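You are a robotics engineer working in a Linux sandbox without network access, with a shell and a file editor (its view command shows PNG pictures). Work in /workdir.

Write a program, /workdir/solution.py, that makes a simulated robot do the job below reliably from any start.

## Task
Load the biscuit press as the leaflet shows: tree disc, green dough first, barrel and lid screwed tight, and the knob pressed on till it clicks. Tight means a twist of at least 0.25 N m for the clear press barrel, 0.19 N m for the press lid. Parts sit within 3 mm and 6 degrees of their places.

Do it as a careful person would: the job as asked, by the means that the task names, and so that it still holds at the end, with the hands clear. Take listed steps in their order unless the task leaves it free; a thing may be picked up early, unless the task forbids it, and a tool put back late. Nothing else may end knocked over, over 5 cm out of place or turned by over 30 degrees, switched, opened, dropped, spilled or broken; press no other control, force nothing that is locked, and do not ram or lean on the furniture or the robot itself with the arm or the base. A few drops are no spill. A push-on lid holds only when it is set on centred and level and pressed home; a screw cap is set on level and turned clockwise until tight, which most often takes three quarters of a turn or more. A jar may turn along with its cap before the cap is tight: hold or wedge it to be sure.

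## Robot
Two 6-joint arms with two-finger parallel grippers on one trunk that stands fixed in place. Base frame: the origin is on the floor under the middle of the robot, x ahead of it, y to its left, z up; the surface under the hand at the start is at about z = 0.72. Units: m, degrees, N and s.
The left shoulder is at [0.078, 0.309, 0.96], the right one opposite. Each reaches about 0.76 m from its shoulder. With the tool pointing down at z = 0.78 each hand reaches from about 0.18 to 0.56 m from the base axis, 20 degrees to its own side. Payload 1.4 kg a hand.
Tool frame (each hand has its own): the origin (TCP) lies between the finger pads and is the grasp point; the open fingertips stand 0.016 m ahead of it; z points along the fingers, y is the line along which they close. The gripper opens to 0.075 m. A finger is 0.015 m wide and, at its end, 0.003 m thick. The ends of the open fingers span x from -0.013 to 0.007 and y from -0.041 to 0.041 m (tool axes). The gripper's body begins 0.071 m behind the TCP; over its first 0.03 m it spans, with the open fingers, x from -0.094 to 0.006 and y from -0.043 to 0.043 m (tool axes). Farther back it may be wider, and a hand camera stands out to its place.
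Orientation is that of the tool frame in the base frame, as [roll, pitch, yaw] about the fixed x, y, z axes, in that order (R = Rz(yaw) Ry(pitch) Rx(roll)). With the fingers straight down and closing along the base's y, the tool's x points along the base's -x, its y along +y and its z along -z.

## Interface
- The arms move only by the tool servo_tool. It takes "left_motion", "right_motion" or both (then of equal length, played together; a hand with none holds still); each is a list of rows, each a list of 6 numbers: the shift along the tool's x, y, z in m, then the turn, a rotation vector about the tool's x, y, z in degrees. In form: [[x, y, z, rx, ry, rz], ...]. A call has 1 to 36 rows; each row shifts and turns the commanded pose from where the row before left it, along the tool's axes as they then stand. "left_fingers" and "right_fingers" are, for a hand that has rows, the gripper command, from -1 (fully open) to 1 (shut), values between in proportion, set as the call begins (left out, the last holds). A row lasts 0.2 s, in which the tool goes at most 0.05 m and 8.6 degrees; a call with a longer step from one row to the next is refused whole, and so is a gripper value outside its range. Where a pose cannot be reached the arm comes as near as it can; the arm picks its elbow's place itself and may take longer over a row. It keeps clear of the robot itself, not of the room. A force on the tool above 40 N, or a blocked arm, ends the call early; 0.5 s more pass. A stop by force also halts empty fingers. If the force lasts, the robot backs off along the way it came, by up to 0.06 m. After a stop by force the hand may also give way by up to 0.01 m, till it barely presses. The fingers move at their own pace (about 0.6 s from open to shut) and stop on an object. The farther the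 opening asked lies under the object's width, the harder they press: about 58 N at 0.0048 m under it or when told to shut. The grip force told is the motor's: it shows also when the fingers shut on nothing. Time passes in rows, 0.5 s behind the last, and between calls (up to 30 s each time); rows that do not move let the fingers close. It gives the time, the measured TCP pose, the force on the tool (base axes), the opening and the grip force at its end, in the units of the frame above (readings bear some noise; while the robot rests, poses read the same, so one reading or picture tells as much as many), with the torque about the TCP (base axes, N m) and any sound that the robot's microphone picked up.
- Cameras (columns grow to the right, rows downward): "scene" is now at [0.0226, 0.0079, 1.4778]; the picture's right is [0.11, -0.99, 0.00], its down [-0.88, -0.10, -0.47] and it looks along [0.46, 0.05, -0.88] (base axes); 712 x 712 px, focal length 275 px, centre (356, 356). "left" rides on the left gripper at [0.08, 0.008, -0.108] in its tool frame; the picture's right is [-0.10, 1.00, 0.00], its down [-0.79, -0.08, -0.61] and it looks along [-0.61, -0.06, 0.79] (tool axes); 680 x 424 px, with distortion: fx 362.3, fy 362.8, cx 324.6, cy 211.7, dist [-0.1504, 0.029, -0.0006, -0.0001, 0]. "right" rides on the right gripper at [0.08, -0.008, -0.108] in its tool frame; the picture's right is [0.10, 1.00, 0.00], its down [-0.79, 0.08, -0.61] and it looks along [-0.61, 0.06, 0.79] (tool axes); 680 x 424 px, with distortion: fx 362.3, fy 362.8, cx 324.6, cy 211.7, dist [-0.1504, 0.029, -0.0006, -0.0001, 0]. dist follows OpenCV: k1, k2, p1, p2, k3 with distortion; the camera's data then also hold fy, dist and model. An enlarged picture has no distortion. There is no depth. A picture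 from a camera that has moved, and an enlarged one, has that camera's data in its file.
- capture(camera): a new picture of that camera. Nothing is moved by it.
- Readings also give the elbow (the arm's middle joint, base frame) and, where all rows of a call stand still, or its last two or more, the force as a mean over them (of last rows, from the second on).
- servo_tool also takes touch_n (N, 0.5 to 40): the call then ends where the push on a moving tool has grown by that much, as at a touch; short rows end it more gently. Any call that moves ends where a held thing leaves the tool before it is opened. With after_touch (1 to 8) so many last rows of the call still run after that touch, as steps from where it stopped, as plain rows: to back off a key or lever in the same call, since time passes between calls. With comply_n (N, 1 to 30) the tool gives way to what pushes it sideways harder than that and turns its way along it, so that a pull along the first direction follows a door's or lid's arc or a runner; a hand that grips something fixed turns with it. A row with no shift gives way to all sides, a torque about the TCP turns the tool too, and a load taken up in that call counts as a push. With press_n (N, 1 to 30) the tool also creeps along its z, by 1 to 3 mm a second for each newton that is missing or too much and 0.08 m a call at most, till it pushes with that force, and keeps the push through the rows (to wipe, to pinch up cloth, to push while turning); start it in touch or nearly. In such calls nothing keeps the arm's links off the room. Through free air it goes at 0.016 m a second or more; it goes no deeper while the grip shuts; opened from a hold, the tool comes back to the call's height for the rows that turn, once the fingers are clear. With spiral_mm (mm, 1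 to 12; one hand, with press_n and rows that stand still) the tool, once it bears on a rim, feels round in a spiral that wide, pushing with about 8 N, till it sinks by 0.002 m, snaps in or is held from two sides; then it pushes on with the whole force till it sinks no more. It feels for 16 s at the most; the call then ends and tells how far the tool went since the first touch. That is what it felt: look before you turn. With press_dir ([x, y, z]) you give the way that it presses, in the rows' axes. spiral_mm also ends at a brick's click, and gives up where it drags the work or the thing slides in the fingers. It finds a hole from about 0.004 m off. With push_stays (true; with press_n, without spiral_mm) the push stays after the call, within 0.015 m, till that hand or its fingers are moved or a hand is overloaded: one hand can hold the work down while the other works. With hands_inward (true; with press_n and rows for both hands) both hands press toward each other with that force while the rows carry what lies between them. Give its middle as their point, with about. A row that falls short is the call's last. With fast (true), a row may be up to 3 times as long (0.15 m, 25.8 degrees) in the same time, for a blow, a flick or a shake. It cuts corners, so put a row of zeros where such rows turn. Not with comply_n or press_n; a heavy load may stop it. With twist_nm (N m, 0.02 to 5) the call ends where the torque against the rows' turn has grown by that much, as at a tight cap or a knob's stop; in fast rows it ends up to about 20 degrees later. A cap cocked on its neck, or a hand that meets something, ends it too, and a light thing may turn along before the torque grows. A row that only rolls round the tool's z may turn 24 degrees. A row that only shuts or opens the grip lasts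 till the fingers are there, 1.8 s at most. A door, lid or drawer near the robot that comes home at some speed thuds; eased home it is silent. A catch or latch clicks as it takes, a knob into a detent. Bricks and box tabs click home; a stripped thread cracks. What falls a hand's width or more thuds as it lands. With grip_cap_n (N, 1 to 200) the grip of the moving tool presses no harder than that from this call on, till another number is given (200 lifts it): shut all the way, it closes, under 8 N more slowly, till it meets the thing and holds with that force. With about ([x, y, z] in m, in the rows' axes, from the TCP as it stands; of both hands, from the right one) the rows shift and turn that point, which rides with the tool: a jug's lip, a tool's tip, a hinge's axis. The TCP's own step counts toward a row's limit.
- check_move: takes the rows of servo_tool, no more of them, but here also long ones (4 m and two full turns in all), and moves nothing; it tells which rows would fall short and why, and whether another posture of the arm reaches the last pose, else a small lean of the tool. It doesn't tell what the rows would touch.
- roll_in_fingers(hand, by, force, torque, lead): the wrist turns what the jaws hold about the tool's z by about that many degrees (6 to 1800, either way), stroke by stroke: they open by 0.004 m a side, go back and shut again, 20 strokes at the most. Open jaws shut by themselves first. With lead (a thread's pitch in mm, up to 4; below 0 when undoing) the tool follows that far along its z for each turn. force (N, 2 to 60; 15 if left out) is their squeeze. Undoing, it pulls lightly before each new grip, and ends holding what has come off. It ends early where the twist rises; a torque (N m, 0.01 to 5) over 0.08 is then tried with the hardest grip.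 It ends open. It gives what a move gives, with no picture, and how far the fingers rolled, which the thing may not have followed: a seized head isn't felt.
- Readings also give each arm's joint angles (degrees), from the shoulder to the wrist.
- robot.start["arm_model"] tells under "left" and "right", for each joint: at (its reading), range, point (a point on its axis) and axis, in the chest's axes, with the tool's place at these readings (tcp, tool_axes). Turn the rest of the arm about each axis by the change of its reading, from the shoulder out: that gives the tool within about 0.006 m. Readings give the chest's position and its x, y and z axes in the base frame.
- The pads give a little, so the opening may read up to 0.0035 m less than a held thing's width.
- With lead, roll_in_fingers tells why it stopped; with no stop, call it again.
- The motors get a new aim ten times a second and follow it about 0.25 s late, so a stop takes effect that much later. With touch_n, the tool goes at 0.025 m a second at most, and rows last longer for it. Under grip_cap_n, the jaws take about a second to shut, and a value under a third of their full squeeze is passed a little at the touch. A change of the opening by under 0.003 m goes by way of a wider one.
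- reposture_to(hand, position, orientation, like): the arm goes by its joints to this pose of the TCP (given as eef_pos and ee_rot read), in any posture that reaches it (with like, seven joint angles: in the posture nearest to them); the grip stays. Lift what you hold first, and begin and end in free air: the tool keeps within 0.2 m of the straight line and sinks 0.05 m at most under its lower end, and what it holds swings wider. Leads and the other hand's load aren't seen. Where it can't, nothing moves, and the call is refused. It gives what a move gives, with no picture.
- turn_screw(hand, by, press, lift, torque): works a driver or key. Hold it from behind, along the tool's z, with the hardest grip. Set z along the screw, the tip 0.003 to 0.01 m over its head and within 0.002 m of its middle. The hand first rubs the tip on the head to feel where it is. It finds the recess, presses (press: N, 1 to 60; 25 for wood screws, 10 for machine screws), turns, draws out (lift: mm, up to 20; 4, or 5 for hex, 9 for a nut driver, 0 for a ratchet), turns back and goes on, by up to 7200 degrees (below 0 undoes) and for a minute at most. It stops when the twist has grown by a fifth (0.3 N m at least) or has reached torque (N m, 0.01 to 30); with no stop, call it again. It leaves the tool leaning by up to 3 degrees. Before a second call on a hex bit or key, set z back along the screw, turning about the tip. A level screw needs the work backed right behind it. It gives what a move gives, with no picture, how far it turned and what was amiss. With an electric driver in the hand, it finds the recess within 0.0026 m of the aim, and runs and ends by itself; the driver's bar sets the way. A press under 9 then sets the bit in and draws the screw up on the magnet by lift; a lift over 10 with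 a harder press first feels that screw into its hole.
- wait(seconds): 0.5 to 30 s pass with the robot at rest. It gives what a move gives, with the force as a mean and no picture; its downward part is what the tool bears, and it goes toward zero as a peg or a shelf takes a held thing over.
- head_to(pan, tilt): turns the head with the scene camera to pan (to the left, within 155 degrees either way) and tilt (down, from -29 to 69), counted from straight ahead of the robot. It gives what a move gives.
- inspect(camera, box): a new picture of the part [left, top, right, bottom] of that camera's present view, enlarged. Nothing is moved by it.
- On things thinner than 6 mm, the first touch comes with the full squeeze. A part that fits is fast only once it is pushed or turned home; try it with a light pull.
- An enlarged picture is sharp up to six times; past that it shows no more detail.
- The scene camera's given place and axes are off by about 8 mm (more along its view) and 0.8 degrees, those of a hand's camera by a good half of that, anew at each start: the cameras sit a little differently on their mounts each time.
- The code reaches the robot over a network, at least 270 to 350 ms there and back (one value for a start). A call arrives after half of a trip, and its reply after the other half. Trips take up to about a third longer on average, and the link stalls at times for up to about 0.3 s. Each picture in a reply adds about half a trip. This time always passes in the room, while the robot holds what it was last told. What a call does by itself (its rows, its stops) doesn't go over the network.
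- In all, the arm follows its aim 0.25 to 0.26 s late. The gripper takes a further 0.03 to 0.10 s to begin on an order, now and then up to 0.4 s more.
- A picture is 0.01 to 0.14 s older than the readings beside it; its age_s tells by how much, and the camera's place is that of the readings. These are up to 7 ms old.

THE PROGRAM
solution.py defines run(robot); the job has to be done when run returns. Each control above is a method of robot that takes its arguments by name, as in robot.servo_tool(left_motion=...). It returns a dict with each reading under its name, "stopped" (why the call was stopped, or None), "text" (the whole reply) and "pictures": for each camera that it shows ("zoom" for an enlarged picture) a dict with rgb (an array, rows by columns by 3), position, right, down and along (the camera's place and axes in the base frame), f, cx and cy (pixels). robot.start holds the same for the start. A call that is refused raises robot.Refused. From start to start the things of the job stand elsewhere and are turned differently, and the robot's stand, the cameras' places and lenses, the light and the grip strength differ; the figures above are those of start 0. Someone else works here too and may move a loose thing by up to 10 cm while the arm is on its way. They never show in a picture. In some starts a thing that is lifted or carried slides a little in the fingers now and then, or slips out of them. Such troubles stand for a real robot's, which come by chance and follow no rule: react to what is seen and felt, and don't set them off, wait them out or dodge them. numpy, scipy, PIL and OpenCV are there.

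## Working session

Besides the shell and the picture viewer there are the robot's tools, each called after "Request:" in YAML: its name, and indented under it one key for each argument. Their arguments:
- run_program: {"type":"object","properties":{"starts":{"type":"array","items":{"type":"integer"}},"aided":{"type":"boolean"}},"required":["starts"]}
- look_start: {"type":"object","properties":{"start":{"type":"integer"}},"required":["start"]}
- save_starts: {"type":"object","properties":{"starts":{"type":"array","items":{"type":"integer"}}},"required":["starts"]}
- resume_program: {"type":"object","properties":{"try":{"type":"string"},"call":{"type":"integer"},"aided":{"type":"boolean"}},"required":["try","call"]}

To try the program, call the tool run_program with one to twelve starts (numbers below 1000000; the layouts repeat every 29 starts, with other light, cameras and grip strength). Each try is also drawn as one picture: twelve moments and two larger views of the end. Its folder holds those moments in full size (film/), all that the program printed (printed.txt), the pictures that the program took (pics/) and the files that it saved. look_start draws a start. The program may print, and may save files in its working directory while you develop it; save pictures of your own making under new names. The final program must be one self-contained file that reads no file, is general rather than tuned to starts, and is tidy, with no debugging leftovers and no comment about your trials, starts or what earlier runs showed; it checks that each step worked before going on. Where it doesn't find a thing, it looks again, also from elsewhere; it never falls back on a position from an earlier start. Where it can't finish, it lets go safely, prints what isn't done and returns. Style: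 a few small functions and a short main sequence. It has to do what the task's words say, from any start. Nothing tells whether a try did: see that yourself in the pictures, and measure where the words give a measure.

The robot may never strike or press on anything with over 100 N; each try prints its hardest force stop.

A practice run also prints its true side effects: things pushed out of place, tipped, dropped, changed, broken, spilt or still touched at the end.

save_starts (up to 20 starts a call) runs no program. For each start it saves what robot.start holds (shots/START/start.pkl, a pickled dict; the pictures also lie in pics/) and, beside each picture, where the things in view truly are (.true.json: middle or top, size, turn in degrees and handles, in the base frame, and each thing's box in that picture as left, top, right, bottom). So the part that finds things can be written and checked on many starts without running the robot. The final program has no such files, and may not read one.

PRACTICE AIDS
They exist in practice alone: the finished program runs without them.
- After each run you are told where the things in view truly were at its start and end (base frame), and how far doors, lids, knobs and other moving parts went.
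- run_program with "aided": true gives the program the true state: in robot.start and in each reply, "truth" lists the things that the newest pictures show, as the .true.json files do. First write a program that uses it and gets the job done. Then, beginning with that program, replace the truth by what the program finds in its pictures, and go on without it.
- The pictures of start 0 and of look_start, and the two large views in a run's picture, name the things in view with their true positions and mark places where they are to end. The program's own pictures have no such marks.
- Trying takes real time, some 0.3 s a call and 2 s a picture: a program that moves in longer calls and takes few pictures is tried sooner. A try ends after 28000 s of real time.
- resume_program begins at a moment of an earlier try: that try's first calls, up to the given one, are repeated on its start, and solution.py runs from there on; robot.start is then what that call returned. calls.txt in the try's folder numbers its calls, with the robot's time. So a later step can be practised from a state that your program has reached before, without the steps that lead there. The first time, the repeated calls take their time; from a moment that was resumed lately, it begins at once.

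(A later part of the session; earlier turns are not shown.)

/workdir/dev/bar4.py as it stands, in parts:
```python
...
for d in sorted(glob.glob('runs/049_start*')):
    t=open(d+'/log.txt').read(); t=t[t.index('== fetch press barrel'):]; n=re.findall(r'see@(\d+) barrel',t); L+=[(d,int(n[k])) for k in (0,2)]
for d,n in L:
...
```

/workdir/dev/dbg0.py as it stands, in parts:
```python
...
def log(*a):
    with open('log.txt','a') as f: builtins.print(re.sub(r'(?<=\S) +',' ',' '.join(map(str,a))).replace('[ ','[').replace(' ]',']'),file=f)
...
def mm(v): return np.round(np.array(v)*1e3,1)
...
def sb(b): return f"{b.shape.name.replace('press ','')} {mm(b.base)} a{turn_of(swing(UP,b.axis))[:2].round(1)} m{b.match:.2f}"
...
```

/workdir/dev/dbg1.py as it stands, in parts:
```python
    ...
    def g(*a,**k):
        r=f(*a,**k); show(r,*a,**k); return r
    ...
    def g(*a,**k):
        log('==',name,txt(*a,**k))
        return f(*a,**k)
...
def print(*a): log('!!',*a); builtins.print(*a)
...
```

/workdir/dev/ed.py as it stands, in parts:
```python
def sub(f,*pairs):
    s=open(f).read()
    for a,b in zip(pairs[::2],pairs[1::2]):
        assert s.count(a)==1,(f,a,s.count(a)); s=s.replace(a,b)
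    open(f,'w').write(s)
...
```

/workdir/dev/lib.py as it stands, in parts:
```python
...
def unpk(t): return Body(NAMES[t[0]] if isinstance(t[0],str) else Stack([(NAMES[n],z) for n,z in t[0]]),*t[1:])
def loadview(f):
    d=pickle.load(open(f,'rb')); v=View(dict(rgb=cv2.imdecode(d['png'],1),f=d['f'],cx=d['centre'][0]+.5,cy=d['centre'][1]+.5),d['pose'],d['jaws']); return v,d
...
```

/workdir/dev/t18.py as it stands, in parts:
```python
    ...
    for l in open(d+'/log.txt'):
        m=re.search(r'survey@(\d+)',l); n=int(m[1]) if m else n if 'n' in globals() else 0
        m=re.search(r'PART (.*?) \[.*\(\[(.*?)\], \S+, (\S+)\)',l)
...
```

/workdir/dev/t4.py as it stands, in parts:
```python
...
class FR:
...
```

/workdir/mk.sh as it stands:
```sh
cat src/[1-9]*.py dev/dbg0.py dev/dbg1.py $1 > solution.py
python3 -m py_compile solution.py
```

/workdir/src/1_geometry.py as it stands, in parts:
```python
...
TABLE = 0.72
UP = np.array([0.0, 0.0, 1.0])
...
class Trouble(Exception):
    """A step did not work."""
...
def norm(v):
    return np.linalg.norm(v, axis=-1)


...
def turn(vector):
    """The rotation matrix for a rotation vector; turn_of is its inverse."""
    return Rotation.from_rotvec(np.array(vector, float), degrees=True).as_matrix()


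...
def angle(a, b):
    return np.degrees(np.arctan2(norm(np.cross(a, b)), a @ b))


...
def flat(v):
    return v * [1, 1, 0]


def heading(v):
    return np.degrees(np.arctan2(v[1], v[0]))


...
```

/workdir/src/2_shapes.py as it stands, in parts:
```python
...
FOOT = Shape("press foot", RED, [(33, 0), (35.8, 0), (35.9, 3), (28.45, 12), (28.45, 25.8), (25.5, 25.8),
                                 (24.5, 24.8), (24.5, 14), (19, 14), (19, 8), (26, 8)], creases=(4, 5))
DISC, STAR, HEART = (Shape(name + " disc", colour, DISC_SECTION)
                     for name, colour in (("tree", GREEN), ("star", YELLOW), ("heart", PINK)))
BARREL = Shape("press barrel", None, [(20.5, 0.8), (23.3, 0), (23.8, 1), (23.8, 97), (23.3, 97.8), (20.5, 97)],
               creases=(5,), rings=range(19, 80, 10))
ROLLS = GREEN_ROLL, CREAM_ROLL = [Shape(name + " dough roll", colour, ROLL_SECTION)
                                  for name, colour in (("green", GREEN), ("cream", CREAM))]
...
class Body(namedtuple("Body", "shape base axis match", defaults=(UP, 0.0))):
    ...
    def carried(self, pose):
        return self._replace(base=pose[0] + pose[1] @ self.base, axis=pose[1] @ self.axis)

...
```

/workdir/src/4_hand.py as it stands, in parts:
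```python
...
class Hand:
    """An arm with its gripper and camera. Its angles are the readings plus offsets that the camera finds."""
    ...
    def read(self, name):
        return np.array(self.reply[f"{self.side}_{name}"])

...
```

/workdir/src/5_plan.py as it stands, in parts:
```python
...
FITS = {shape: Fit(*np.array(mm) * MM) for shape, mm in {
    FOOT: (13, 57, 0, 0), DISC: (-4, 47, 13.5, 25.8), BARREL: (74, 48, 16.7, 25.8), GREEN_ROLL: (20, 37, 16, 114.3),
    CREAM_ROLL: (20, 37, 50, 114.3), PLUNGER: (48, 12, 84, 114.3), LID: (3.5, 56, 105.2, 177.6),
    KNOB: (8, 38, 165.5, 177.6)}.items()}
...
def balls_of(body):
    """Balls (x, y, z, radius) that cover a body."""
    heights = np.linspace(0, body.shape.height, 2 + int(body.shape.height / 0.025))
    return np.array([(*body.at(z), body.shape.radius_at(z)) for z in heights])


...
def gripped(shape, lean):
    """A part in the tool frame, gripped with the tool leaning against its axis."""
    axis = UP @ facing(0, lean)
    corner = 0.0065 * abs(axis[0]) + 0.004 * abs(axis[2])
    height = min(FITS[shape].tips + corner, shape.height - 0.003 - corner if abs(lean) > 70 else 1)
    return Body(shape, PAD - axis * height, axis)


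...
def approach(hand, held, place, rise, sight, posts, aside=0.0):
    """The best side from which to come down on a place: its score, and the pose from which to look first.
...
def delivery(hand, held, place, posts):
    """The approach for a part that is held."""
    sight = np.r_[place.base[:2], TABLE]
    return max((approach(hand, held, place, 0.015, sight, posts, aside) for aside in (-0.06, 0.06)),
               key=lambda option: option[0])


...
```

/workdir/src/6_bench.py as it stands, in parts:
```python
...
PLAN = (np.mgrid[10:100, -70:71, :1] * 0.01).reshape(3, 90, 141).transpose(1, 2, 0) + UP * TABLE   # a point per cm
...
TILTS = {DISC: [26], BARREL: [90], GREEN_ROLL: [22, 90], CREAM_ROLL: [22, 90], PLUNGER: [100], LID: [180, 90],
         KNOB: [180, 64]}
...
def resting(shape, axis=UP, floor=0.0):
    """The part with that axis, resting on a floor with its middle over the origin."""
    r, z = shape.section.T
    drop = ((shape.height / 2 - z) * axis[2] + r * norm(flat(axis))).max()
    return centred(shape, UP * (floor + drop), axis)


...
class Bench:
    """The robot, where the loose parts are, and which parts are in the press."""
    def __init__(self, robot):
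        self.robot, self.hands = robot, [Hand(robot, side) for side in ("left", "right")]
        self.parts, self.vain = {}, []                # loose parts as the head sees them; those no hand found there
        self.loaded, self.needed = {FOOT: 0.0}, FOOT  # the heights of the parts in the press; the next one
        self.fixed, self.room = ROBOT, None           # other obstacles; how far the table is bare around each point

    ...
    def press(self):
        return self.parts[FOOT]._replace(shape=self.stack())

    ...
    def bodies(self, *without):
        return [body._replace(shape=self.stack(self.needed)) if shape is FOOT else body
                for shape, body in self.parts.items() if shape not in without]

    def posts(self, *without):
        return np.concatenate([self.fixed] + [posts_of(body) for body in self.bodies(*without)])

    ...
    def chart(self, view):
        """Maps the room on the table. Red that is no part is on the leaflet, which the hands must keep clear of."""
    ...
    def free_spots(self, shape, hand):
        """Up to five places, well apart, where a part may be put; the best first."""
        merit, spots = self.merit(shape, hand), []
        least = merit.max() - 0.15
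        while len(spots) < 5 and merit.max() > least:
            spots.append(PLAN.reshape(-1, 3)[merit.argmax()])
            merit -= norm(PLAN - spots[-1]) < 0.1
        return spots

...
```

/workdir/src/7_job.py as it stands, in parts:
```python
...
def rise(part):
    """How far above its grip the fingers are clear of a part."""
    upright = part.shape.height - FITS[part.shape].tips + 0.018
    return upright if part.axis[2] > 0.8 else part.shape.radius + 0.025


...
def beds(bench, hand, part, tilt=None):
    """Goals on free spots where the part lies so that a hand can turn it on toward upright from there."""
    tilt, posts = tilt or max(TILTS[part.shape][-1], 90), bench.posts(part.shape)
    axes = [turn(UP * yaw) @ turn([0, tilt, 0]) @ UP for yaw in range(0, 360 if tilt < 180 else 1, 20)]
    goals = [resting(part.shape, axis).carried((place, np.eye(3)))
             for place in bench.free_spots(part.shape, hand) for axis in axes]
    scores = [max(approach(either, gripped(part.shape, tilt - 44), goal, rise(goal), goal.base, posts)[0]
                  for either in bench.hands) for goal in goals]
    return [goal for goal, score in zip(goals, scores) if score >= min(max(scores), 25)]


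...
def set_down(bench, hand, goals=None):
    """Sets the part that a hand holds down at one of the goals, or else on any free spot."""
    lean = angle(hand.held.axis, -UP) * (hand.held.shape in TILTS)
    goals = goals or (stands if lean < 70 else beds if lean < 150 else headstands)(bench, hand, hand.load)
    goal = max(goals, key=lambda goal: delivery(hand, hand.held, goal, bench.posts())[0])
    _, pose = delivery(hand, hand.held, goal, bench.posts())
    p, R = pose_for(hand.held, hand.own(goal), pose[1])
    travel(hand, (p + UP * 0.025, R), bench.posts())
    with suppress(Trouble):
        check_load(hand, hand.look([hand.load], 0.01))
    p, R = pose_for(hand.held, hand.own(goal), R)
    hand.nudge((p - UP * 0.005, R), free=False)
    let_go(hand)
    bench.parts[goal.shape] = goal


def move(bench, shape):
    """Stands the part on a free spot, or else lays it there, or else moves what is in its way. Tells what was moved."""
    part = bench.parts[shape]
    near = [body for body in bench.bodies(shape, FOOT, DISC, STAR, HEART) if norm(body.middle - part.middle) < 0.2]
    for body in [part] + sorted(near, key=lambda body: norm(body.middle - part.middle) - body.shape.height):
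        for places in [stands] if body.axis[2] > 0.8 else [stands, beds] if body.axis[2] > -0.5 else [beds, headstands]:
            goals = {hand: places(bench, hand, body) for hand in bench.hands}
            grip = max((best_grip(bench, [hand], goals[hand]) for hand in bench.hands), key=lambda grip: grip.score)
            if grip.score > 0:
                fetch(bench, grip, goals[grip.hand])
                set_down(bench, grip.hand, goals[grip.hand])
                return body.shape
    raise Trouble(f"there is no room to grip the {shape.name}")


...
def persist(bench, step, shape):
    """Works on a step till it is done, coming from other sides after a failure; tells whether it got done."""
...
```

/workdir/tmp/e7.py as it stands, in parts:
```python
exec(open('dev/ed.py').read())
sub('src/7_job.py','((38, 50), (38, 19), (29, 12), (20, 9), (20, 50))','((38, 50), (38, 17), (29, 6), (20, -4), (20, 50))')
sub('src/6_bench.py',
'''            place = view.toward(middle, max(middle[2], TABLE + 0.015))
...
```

```bash
cd /workdir; python3 dev/dr.py 056 | sed 's/!! WAY/WAY/g' | cut -c1-1100; grep -h RESULT runs/056_*/log.txt | cut -c4-
```

```text
start145
   barrel: l5s56 <bar> l15s56 !! WAY False 32 tilt 0 true 0 0)
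start146
   barrel: l0s-inf l65s-inf r65s-498 l45s-inf r135s43 <bar> r135s42 !! WAY False 145 tilt 90 true 90 l0s-inf l45s-72 r60s49 <bar> r60s49 !! WAY False 83 tilt 91 true 90 !! !! the right arm was stopped r15s-501 l65s-inf r45s48 <bar> r45s48 !! WAY False 72 tilt 90 true 90 r15s58 <bar> r15s58 !! WAY False 33 tilt 0 true 0 0)
start147
   barrel: l15s-516 l45s49 r65s-inf <bar> l45s49 !! WAY False 73 tilt 90 true 90 l15s57 <bar> l15s57 !! WAY True 33 tilt 1 true 180 !! !! the barrel is the other way round l0s-inf l135s41 r45s-inf <bar> l135s41 !! WAY False 109 tilt 179 true 180 l0s-inf l55s49 r65s-inf <bar> l55s49 !! WAY False 80 tilt 90 true 90 l15s57 <bar> l15s56 !! WAY False 33 tilt 0 true 0 0)
start148
   barrel: l0s-inf l65s-inf r65s-302 l115s21 r105s-73 <bar> l115s21 !! WAY False 125 tilt 90 true 90 l0s-inf l65s48 r65s-inf <bar> l65s48 !! WAY False 87 tilt 90 true 90 l15s58 <bar> l15s58 !! WAY False 33 tilt 1 true 0 0)
start150
   barrel: l0s-inf l65s-inf r65s36 <bar> r65s37 !! WAY False 88 tilt 90 true 90 r5s56 <bar> r5s55 !! WAY False 26 tilt 0 true 0 0)
start151
   barrel: l0s-inf l65s-79 r65s-47 l65s-79 r95s25 <bar> r95s23 !! WAY False 111 tilt 90 true 90 l0s-inf l60s-106 r60s49 <bar> r60s49 !! WAY False 84 tilt 90 true 90 r0s57 <bar> r0s57 !! WAY True 23 tilt 0 true 180 !! !! the barrel is the other way round l0s-inf l135s38 r135s45 <bar> r135s45 !! WAY False 109 tilt 179 true 180 l0s-448 l5s-444 r50s49 <bar> r45s49 !! WAY False 73 tilt 90 true 90 !! !! the right arm was stopped l0s-inf l65s-inf r50s44 <bar> r50s45 !! WAY False 76 tilt 90 true 90 r15s57 <bar> r15s57 !! WAY True 33 tilt 1 true 180 !! !! the barrel is the other way round l0s-inf l45s-inf r135s45 <bar> r135s45 !! WAY False 108 tilt 179 true 180 l0s-inf l65s-inf r55s44 <bar> r55s43 !! WAY False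 80 tilt 90 true 90 r15s57 <bar> r15s57 !! WAY False 33 tilt 0 true 0 0)
start153
   barrel: l0s-inf l65s-83 r65s-54 l75s-52 r75s-52 l30s44 r0s48 <plu> r15s49 l0s-inf l65s-68 r60s11 <bar> r65s-45 !! !! there is no room to grip the barrel l0s-inf l65s-68 r60s7 <bar> r65s-45 !! !! there is no room to grip the barrel l0s-inf l65s-68 r60s-10 l95s19 r105s28 <bar> r105s27 !! WAY False 119 tilt 89 true 90 l0s-inf l65s-inf r60s37 <bar> r60s37 !! WAY False 84 tilt 90 true 90 r15s47 <bar> r15s46 !! WAY True 33 tilt 1 true 180 !! !! the barrel is the other way round l0s-inf l45s-inf r135s41 <bar> r135s41 !! WAY False 106 tilt 178 true 180 l0s-inf l45s-197 r60s39 <bar> r60s37 !! WAY False 84 tilt 90 true 90 l10s58 <bar> l10s58 !! WAY False 28 tilt 1 true 0 0)
start155
   barrel: l0s-inf l65s-inf r65s16 <bar> r65s18 !! WAY True 39 tilt 90 true 90 r15s59 <bar> r15s59 !! WAY True 33 tilt 0 true 179 !! !! the barrel is the other way round l0s-inf l135s-83 r135s-55 l145s32 r175s47 <bar> r155s47 !! WAY False 128 tilt 180 true 179 l0s-inf l45s-inf r135s-54 l45s-inf r175s51 <bar> r175s51 !! WAY False 156 tilt 180 true 180 l0s-inf l45s-inf r135s-54 l45s-inf r165s46 <bar> r165s46 !! WAY False 165 tilt 179 true 180 l0s-inf l45s-inf r135s-56 l45s-inf r155s45 <bar> r175s45 !! WAY False 156 tilt 179 true 180 l0s-inf l45s-inf r135s-44 l45s-inf r155s45 <bar> r155s45 !! WAY False 129 tilt 180 true 180 l0s-inf l45s-inf r135s-55 l45s-inf r175s43 <bar> r175s44 !! WAY False 156 tilt 180 true 180 l0s-inf l45s-inf r135s-44 l45s-inf r175s45 <bar> r175s45 !! WAY False 155 tilt 180 true 180 l0s-inf l45s-inf r135s-56 l45s-inf r165s44 <bar> r165s44 !! WAY False 137 tilt 180 true 180 l0s-inf l45s-inf r135s-54 l45s-inf r165s38 <bar> r165s39 !! WAY False 164 tilt 179 true 180 l0s-inf l135s-83 r135s-54 l145s32 r165s40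 <bar> r165s40 !! WAY False 164 tilt 180 true 180 l0s-inf l45s
start156
   barrel: view1@102 view2@105 view3@110 view4@115 view5@120 l0s-inf l65s-inf r55s47 <bar> r55s47 !! WAY True 32 tilt 91 true 90 r15s57 <bar> r15s57 !! WAY True 35 tilt 0 true 180 !! !! the barrel is the other way round l0s-inf l105s-625 r135s46 <bar> r135s46 !! WAY False 107 tilt 179 true 180 r15s-516 l65s-inf r60s47 <bar> r60s46 !! WAY False 85 tilt 90 true 90 r15s57 <bar> r15s57 !! WAY False 34 tilt 0 true 0 0)
start159
   barrel: l0s-inf l40s-246 r60s48 <bar> r60s49 !! WAY False 85 tilt 91 true 90 r15s58 <bar> r15s58 !! WAY True 34 tilt 0 true 180 !! !! the barrel is the other way round l0s-inf l115s-390 r135s43 <bar> r135s43 !! WAY False 106 tilt 180 true 180 l0s-inf l65s-inf r55s48 <bar> r55s48 !! WAY False 80 tilt 90 true 90 !! !! the right arm was stopped l0s-inf l65s-inf r45s48 <bar> r45s48 !! WAY False 74 tilt 90 true 90 r15s58 <bar> r15s58 !! WAY False 34 tilt 0 true 0 0)
start160
   barrel: r15s57 <bar> r15s57 !! WAY False 33 tilt 0 true 0 0)
start162
   barrel: l0s-inf l65s-266 r65s-inf l115s12 r125s26 <bar> r125s26 !! WAY False 136 tilt 90 true 90 l0s-inf l65s-inf r65s46 <bar> r65s47 !! WAY False 88 tilt 90 true 90 r15s59 <bar> r15s59 !! WAY False 33 tilt 0 true 0 0)
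RESULT barrel True ([0.337, 0.008, 0.79], 30.0, 0)
RESULT barrel True ([0.337, -0.004, 0.79], -149.0, 0)
RESULT barrel True ([0.326, 0.002, 0.79], 164.0, 0)
RESULT barrel True ([0.366, 0.005, 0.79], -37.0, 0)
RESULT barrel True ([0.376, -0.081, 0.79], -136.0, 0)
RESULT barrel True ([0.326, -0.08, 0.79], -112.0, 0)
RESULT barrel True ([0.323, 0.122, 0.79], -101.0, 0)
RESULT barrel False ([0.437, -0.402, 0.769], -13.0, 180)
RESULT barrel True ([0.327, -0.018, 0.79], 24.0, 0)
RESULT barrel True ([0.344, 0.008, 0.79], -7.0, 0)
RESULT barrel True ([0.374, -0.066, 0.79], 51.0, 0)
RESULT barrel True ([0.339, -0.074, 0.79], 102.0, 0)
```

```bash
cd /workdir && grep -E "f.*-1.0.*barrel|survey|!!" runs/056_start155/log.txt | sed 's/.*|barrel/   barrel/' | cut -c1-130 | head -48; cat dev/t8.py
```

```text
   survey@11 foot146 tree135 barrel144 green130 cream124 plunger135 lid144 knob140 star150 heart147
!! the press foot is not seen where it should be
   survey@24 foot146 tree136 barrel146 green130 cream123 plunger136 lid143 knob142 star151 heart147
   survey@27 foot145 tree129 barrel145 green131 cream125 plunger135 lid144 knob140 star151 heart147
   survey@99 foot137 barrel147 green132 cream126 plunger135 lid144 knob140 star150 heart147
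!! WAY False 21 tilt 0 true 0
!! the press barrel has slipped
   survey@119 foot137 green132 cream122 plunger134 lid144 knob140 star150 heart147 barrel146
!! WAY False 25 tilt 0 true 0
   barrel [354, -366, 747] y79.0 t88
   survey@140 foot137 green131 cream125 plunger131 lid144 knob141 star150 heart147 barrel129
!! WAY True 39 tilt 90 true 90
   survey@171 foot136 green129 cream122 plunger133 lid144 knob140 star151 heart147 barrel142
!! WAY True 33 tilt 0 true 179
!! the press barrel is the other way round
   survey@184 foot134 green132 cream123 plunger137 lid144 knob141 star150 heart147 barrel132
!! WAY False 128 tilt 180 true 179
   barrel [439, -405, 769] y-153.0 t180
   survey@216 foot137 green131 cream125 plunger136 lid144 knob140 star150 heart147 barrel148
!! WAY False 156 tilt 180 true 180
   barrel [438, -404, 769] y-153.0 t180
   survey@248 foot139 green132 cream123 plunger130 lid144 knob141 star150 heart147 barrel145
!! WAY False 165 tilt 179 true 180
   survey@282 foot139 green130 cream125 plunger134 lid144 knob141 star150 heart147 barrel148
!! WAY False 156 tilt 179 true 180
   barrel [435, -403, 769] y-167.0 t180
   survey@314 foot137 green129 cream125 plunger133 lid144 knob141 star150 heart147 barrel149
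!! WAY False 129 tilt 180 true 180
   barrel [435, -405, 771] y-177.0 t174
   barrel [431, -401, 769] y-177.0 t180
   survey@349 foot137 green129 cream124 plunger135 lid144 knob140 star150 heart147 barrel148
!! WAY False 156 tilt 180 true 180
   barrel [434, -406, 769] y129.0 t180
   survey@383 foot137 green129 cream126 plunger134 lid144 knob141 star151 heart147 barrel144
!! WAY False 155 tilt 180 true 180
   barrel [435, -404, 769] y128.0 t180
   survey@416 foot137 green130 cream126 plunger140 lid144 knob141 star150 heart147 barrel146
!! WAY False 137 tilt 180 true 180
   barrel [436, -403, 772] y111.0 t171
   barrel [428, -401, 769] y112.0 t180
   survey@450 foot135 green130 cream123 plunger138 lid144 knob141 star150 heart147 barrel142
!! WAY False 164 tilt 179 true 180
   barrel [343, -235, 769] y-77.0 t180
   survey@488 foot131 green128 cream125 plunger134 lid144 knob141 star150 heart147 barrel140
!! WAY False 164 tilt 180 true 180
   barrel [428, -407, 771] y133.0 t174
   barrel [434, -407, 769] y133.0 t180
   survey@523 foot138 green130 cream125 plunger135 lid144 knob141 star150 heart147 barrel148
exec(open('/workdir/dev/t4.py').read().split("if __name__")[0])
def fetch(bench,grip,goals):
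    goal=goals[0]
    global o; o+=f" | {goal.shape.name.replace('press ','').replace('plunger k','k')[:3]} {grip.hand.side[0]}{angle(grip.held.axis,-UP):.0f} s{grip.score:.0f}"+(f' ->{(goal.base[:2]*100).round().astype(int)}' if goal.base[2]<.73 else '')
    grip.hand.held=grip.held; del bench.parts[goal.shape]; grip.hand.unsure=0
travel=check_load=Hand.nudge=Hand.look=Bench.park=lambda *a,**k:None
def tighten(*a): return True
def let_go(h): h.held=None
def put_in(b,h): b.loaded[h.held.shape]=FITS[h.held.shape].seat; h.held=None; return True
_s=Bench.survey
def survey(b,n):
    b.needed=n
    if b.room is None:
        f=f'/workdir/tmp/sv_{os.path.basename(d)}.pkl'; b.views=lambda:[v]
        if os.path.exists(f): b.parts={NAMES[t[0]]:unpk(t) for t in pickle.load(open(f,'rb'))}; b.chart(v)
        else: _s(b,n); pickle.dump([([k for k in NAMES if NAMES[k] is s][0],*x[1:]) for s,x in b.parts.items()],open(f,'wb'))
Bench.survey=survey; FR.Refused=KeyboardInterrupt
seen=set()
for d in PANOS[int(sys.argv[1])::int(sys.argv[2])]:
    k=int(d.split('start')[1])%29; v,tr=pano(d)
    if 'pano' in str(os.listdir(d)): v.rgb[:,712:]*=np.median(v.rgb[:,708:712].mean(1)/v.rgb[:,712:716].mean(1),0)
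    o=''; t0=time.time(); run(FR(k)); print(k,o,round(time.time()-t0,1))
```

```bash
cd /workdir && head -20 dev/t4.py; cat > dev/fake.py <<'EOF'
exec(open('/workdir/dev/t4.py').read().split("if __name__")[0])
Hand.meets_robot=lambda s,p:False
def fake(run,n,loaded=(),needed=FOOT):
    v,r=loadview(f'/workdir/runs/{run}/v{n:03}.pkl'); b=Bench(FR(0))
    for x in r['rec']: body=unpk(x['found']); b.parts[body.shape]=body
    for s in loaded: b.loaded[s]=FITS[s].seat
    b.needed=needed; b.chart(v)
    for h in b.hands: h.unsure=0
    return b,v
EOF
cat > dev/t50.py <<'EOF'
exec(open('/workdir/dev/fake.py').read())
b,v=fake('056_start155',216,[DISC],BARREL)
for x in b.parts.values(): print(sb(x))
part=b.parts[BARREL]; posts=b.posts(BARREL)
for hand in b.hands:
    print(hand.side,[tuple(mm(s)[:2]) for s in b.free_spots(BARREL,hand)])
    G=beds(b,hand,part); print([(mm(g.middle)[:2].round().tolist(),round(heading(g.axis))) for g in G])
    for lean in (115,125,135,145,155,-125,-135,-145):
        held=gripped(BARREL,lean); print(lean,round(approach(hand,held,part,rise(part),part.base,posts)[0],0),[round(delivery(hand,held,g,posts)[0],0).item() for g in G])
EOF
python3 dev/t50.py
```

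```text
exec(open('/workdir/dev/lib.py').read())
import json
class FR:
    def __init__(s,k): s.start=pickle.load(open(f'shots/{k}/start.pkl','rb'))
    def capture(s,camera): return s.start
def truth(k):
    T={}
    for f in glob.glob(f'shots/{k}/pics/*.true.json'):
        d=json.load(open(f))
        for t in (d if isinstance(d,list) else d['things']): T[t['name']]=t
    if os.path.exists(f'runs/008_start{k}/truth.pkl'):
        for t in pickle.load(open(f'runs/008_start{k}/truth.pkl','rb')): T[t['name']]=t
    return list(T.values())
if __name__=='__main__':
  for k in range(19):
    r=FR(k); hands=[Hand(r,s) for s in ('left','right')]; T=truth(k); B={s:true_body(T,s) for s in NAMES.values()}; B={s:b for s,b in B.items() if b}
    o=''; t0=time.time()
    for s in FITS:
        if s not in B: o+=' --'; continue
        part=B.pop(s); posts=np.concatenate([posts_of(b) for b in B.values()]+[np.zeros((0,4))])
foot [ 449.1 -277.9  720. ] a[0. 0.] m1.37
green dough roll [621.5 170.7 720. ] a[0. 0.] m1.31
cream dough roll [ 398.1 -153.   725.3] a[0. 0.] m1.25
plunger [ 340.5 -424.4  720. ] a[0. 0.] m1.36
lid [464.7 -53.6 720. ] a[0. 0.] m1.44
plunger knob [340.5 -24.6 720. ] a[0. 0.] m1.40
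star disc [386.3 134.  740. ] a[0. 0.] m1.50
heart disc [419.4 292.9 740. ] a[0. 0.] m1.47
barrel [ 443.8 -400.5  817.8] a[-152.8   93.9] m1.48
left [(np.float64(380.0), np.float64(50.0)), (np.float64(390.0), np.float64(-80.0)), (np.float64(340.0), np.float64(-230.0)), (np.float64(350.0), np.float64(-330.0)), (np.float64(300.0), np.float64(-130.0))]
[([340.0, -230.0], 120), ([340.0, -230.0], -120), ([350.0, -330.0], 120), ([300.0, -130.0], -100), ([300.0, -130.0], -80)]
115 -inf [-inf, -inf, -inf, 7.0, 14.0]
125 -inf [-inf, -inf, -inf, 16.0, 13.0]
135 -inf [-inf, -41.0, -inf, -32.0, -26.0]
145 -inf [-inf, -60.0, -inf, -54.0, -56.0]
155 -inf [-inf, -190.0, -inf, -198.0, -198.0]
-125 -inf [-inf, -38.0, -inf, -inf, -inf]
-135 -inf [-inf, -65.0, -inf, -252.0, -inf]
-145 -inf [-inf, -194.0, -inf, -282.0, -312.0]
right [(np.float64(440.0), np.float64(-400.0)), (np.float64(350.0), np.float64(-230.0)), (np.float64(350.0), np.float64(-330.0)), (np.float64(390.0), np.float64(-80.0)), (np.float64(450.0), np.float64(-190.0))]
[([440.0, -400.0], -100), ([350.0, -230.0], 120), ([350.0, -230.0], -120), ([350.0, -330.0], 120)]
115 -260.0 [-45.0, -63.0, -inf, -inf]
125 -135.0 [-59.0, -inf, -406.0, -inf]
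135 27.0 [-69.0, -inf, -inf, -inf]
145 36.0 [-inf, -inf, -inf, -inf]
155 36.0 [-inf, -inf, -inf, -inf]
-125 -86.0 [-45.0, -34.0, -37.0, -33.0]
-135 31.0 [-55.0, -51.0, -54.0, -42.0]
-145 36.0 [-114.0, -116.0, -158.0, -116.0]
```

```bash
cd /workdir && python3 - <<'EOF'
exec(open('dev/ed.py').read())
sub('src/6_bench.py','''        self.loaded, self.needed =''','''        self.placed = []                              # parts as they were set down on the table
        self.loaded, self.needed =''','''        """Up to five places, well apart, where a part may be put; the best first."""
        merit, spots = self.merit(shape, hand), []
''','''        """Up to five places, well apart, where a part may be put; the best first, and rather new ones."""
        merit, spots = self.merit(shape, hand), []
        merit -= sum(0.1 * (norm(flat(PLAN - body.middle)) < 0.05) for body in self.placed[:-2] if body.shape is shape)
''')
sub('src/7_job.py','''    bench.parts[goal.shape] = goal
''','''    bench.parts[goal.shape] = goal
    bench.placed.append(goal)
''')
EOF
awk 'length>120' src/*.py
cat > dev/t51.py <<'EOF'
exec(open('/workdir/dev/fake.py').read())
def fetch(bench,grip,goals):
    print(f"{goals[0].shape.name} {grip.hand.side[0]}{angle(grip.held.axis,-UP):.0f} s{grip.score:.0f}",end=' ')
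    grip.hand.held=grip.held; del bench.parts[goals[0].shape]
travel=check_load=Hand.nudge=Hand.look=Bench.park=lambda *a,**k:None
def let_go(h): h.held=None
def put_in(b,h): print('in'); return True
Bench.survey=lambda b,n: print(sb(b.parts[n]))
FR.Refused=KeyboardInterrupt
b,v=fake('056_start155',216,[DISC],BARREL); b.placed=[b.parts[BARREL]]
print(persist(b,load,BARREL))
EOF
time python3 dev/t51.py
```

```text
barrel [ 443.8 -400.5  817.8] a[-152.8   93.9] m1.48
press barrel r175 s51 barrel [ 440.  -400.   817.8] a[-180.   -0.] m0.00
press barrel r175 s52 barrel [ 440.  -400.   817.8] a[-180.   -0.] m0.00
press barrel r175 s52 barrel [ 440.  -450.   817.8] a[-180.   -0.] m0.00
press barrel r175 s52 barrel [ 430.  -450.   817.8] a[-180.   -0.] m0.00
press barrel r175 s52 barrel [ 430.  -450.   817.8] a[-180.   -0.] m0.00
press barrel r175 s47 barrel [ 480.  -360.   817.8] a[-180.   -0.] m0.00
press barrel r175 s46 barrel [ 480.  -360.   817.8] a[-180.   -0.] m0.00
press barrel r175 s46 barrel [ 480.  -360.   817.8] a[-180.   -0.] m0.00
press barrel r175 s46 barrel [ 300.  -130.   817.8] a[-180.   -0.] m0.00
press barrel r175 s47 barrel [ 300.  -130.   817.8] a[-180.   -0.] m0.00
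press barrel r175 s47 barrel [ 300.  -130.   817.8] a[-180.   -0.] m0.00
press barrel r175 s51 barrel [ 490.  -420.   817.8] a[-180.   -0.] m0.00
press barrel r175 s51 barrel [ 490.  -420.   817.8] a[-180.   -0.] m0.00
press barrel r175 s51 barrel [ 490.  -420.   817.8] a[-180.   -0.] m0.00
press barrel r155 s46 barrel [ 350.  -230.   817.8] a[-180.   -0.] m0.00
press barrel r155 s45 False
real	0m47.603s
user	0m45.843s
sys	0m0.130s
```

```bash
cd /workdir && cat > dev/t52.py <<'EOF'
# offline: planning after a fall. args: part, k0, kstep
exec(open('/workdir/dev/fake.py').read())
def fetch(bench,grip,goals):
    global o,flip; s=goals[0].shape; part=bench.parts[s]
    if flip and s is BARREL and part.axis[2]>.9: flip=False; bench.parts[s]=part.reversed; o+=' !'; raise Trouble('')
    o+=f" {'' if s is S else s.name.split()[-1][:3]+':'}{grip.hand.side[0]}{angle(grip.held.axis,-UP):.0f}"
    grip.hand.held=grip.held; del bench.parts[s]
travel=check_load=Hand.nudge=Hand.look=Bench.park=lambda *a,**k:None
def let_go(h): h.held=None
def put_in(b,h): return True
def survey(b,n): b.needed=n
def dare(bench, action, *a):
    try: return action(bench,*a)
    except Trouble as t:
        if 'room' in str(t): raise
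Bench.survey=survey; FR.Refused=KeyboardInterrupt
S=NAMES[sys.argv[1]]; runs={}
for d in sorted(glob.glob('runs/04[269]_*')): runs[int(d.split('start')[1])%29]=d
tot=[]
for k in sorted(runs)[int(sys.argv[2])::int(sys.argv[3])]:
    t=open(runs[k]+'/log.txt').read(); i=t.rfind('== fetch '+S.name)
    if i<0: continue
    n=int(re.findall(r'survey@(\d+)',t[:i])[-1]); rng=np.random.default_rng(k); line=''
    for rep in range(int(sys.argv[4])):
        L=list(FITS); b,v=fake(runs[k][5:],n,L[1:L.index(S)],S); posts=b.posts(S)
        while True:
            w=rng.random(); p=flat(b.parts[S].base*w+b.press.base*(1-w)+rng.normal(0,.04,3))+UP*TABLE
            body=resting(S,turn(UP*rng.uniform(0,360))@turn([0,TILTS[S][-1 if S in ROLLS else rep%len(TILTS[S])],0])@UP).carried((p,np.eye(3))); B=balls_of(body)
            if (norm(B[:,None,:2]-posts[:,:2])-posts[:,3]-B[:,3:]).min()>0 and p[0]>.24: break
        b.parts[S]=body; flip=True; o=''
        try: ok=persist(b,load,S)
        except Trouble: ok=False
        tot.append(ok); line+=f' |{o[:60]}'+('' if ok else f' FAIL{(p[:2]*100).round()}y{heading(body.axis):.0f}')
    print(k,line,flush=True)
print(sum(tot),len(tot))
EOF
(timeout 560 python3 dev/t52.py barrel 0 2 3 > tmp/a.txt & timeout 560 python3 dev/t52.py barrel 1 2 3 > tmp/b.txt; wait); cat tmp/a.txt tmp/b.txt
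```

```text
0  | l125 l55 ! l135 l55 l15 | plu:r15 rol:l35 rol:l15 rol:l15 rol:l15 FAIL[39. -0.]y-97 | plu:r15 rol:l35 rol:l15 rol:l15 rol:l15 FAIL[37.  7.]y-171
2  | l95 l60 ! l135 l65 l15 | l55 ! l135 l65 l15 | l60 ! l135 l65 l15
4  | r105 r55 ! r135 r65 r15 | r65 ! r135 r65 r15 | r125 r65 ! r135 r65 r15
6  | r135 l55 ! l135 l65 r15 | r60 ! r135 l55 l15 r15 | r95 l55 ! l135 l65 r15
8  | l105 l45 ! l135 l65 l15 | r50 ! l175 l135 l55 l15 | plu:r0 plu:r15 plu:r15 plu:r35 r85 r60 ! r175 l135 l55 l15
10  | r105 r45 ! r135 r65 r15 | r45 ! r135 r65 r15 | r105 r45 ! r135 r65 r15
12  | r65 ! r135 r55 r15 | l60 ! r135 r55 r15 | r85 r60 ! r135 r55 r15
14  | r50 ! r135 r55 r15 | r65 ! r135 r55 r15 | r65 ! r135 r55 r15
16  | l65 ! l135 l45 l15 | kno:l15 kno:l15 kno:l15 kno:l15 kno:l15 kno:l15 kno:l15 kno FAIL[30.  6.]y-121 | l65 ! l135 l45 l15
18  | r60 ! r135 r45 r5 | r95 r60 ! r135 r45 r5 | r105 r55 ! r135 r45 r5
27 30
1  | r105 r45 ! r135 r45 r15 | r65 ! r135 r45 r15 | r60 ! r135 r45 r15
3  | l65 ! l135 l55 l15 | l55 ! l135 l55 l15 | l65 ! r135 r45 r15
5  | r105 r45 ! r135 r45 r15 | r95 r45 ! r135 r45 r15 | r55 ! r135 r45 r15
7  | r75 r50 ! r165 r155 r155 r155 r175 r175 r175 r155 r155 r155 FAIL[ 33. -29.]y-4 | plu:r15 r85 r40 ! r155 r155 r155 r155 r135 r50 r10 | r105 r50 ! r165 r155 r155 r155 r175 r175 r175 r155 r155 r15 FAIL[ 28. -28.]y-175
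9  | l50 ! l135 l55 l15 | l115 l45 ! l135 l55 l15 | l65 ! l135 l55 l15
11  | l65 ! l135 l55 l15 | r105 r45 ! r135 r55 r15 | r65 ! r135 r55 r15
13  | r65 ! r135 r45 r15 | r125 r55 ! r135 r45 r15 | r45 ! r135 r45 r15
15  | r125 l40 ! r135 r45 r15 | r115 r45 ! r135 r45 r15 | r65 ! r135 r45 r15
17  | l40 ! l135 l45 l15 | r95 r45 ! r135 r55 r15 | r125 r65 ! r135 r55 r15
25 27
```

```bash
cd /workdir && python3 - <<'EOF'
exec(open('dev/ed.py').read())
sub('src/7_job.py','''    scores = [max(approach(either, gripped(part.shape, tilt - 44), goal, rise(goal), goal.base, posts)[0]
                  for either in bench.hands) for goal in goals]
''','''    held = gripped(part.shape, tilt - (28 if part.shape is BARREL and tilt < 180 else 44))
    scores = [max(approach(either, held, goal, rise(goal), goal.base, posts)[0] for either in bench.hands)
              for goal in goals]
''','''    for body in [part] + sorted(near, key=lambda body: norm(body.middle - part.middle) - body.shape.height):
''','''    moved = [body.shape for body in bench.placed]
    near.sort(key=lambda body: norm(body.middle - part.middle) - body.shape.height + moved.count(body.shape))
    for body in [part] + near:
''','''    near = [body for body in bench.bodies(shape, FOOT, DISC, STAR, HEART) if norm(body.middle - part.middle) < 0.2]
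''','''    fixed = [shape, DISC, STAR, HEART] + [FOOT] * (BARREL in bench.loaded)
    near = [body for body in bench.parts.values() if body.shape not in fixed and norm(body.middle - part.middle) < 0.2]
''')
EOF
awk 'length>120' src/*.py
(timeout 570 python3 dev/t52.py barrel 0 1 3 > tmp/a.txt & (timeout 280 python3 dev/t52.py green 0 1 2;  timeout 280 python3 dev/t52.py plunger 0 1 2) > tmp/b.txt; wait); grep -E "FAIL|^[0-9]+ [0-9]+$" tmp/a.txt;  cat tmp/b.txt
```

```text
57 57
0  | r50 r15 | l115 l45
1  | plu:l15 l40 l15 | l45 l15
2  | r50 r15 | l45 l15
3  | l65 l45 | r50 r15
4  | r50 r20 | r135 r45
5  | l65 l45 | r95 r45
6  | r95 l45 r25 | r85 l45 r25
7  | r50 r10 | l50 l40
8  | r50 l15 | l85 l45
9  | r40 r15 | l45 l15
10  | l50 l15 | l95 l45
11  | r40 r15 | r50 r15
12  | r105 r45 | l50 l25
13  | l85 l45 | rol:r20 kno:r15 lid:r45 lid:r15 lid:r15 lid:r15 lid:r15 lid FAIL[40.  6.]y-66
14  | l45 | l40 l15
15  | r45 r15 | l85 l45
16  | r45 r15 | r50 r15
17  | l125 l45 | l50 l15
18  | l95 l45 | l85 l45
37 38
0  | r60 r15 | l125 l60 l15
1  | l55 l15 | l105 l60 l15
2  | r55 r15 | r60 r15
3  | l65 l15 | l105 l60 l15
4  | r60 r20 | r55 r20
5  | r105 r60 r15 | r85 r60 r15
6  | kno:r15 kno:r15 kno:r15 kno:r15 FAIL[ 48. -34.]y-117 | l145 l60 r30
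7  | r60 r0 | r105 r60 r15
8  | r60 l15 | r125 r60 l15
9  | r55 r15 | l60 l15
10  | r125 r60 r15 | r60 r15
11  | r55 r15 | l60 l15
13  | kno:r10 l60 l15 | r125 r60 r15
14  | r60 r15 | r55 r15
15  | r55 r15 | r105 r60 r15
16  | r60 r15 | r55 r15
17  | r125 r60 r15 | r85 r60 r15
18  | lid:r35 kno:r20 lid:r15 lid:r15 FAIL[41. -8.]y-130 | lid:r25 r75 r60 r15
34 36
```

```bash
cd /workdir && cp -r src tmp/src_v7 && sh mk.sh; echo "LIMIT=2600" >> solution.py
```

```text
(no output)
```

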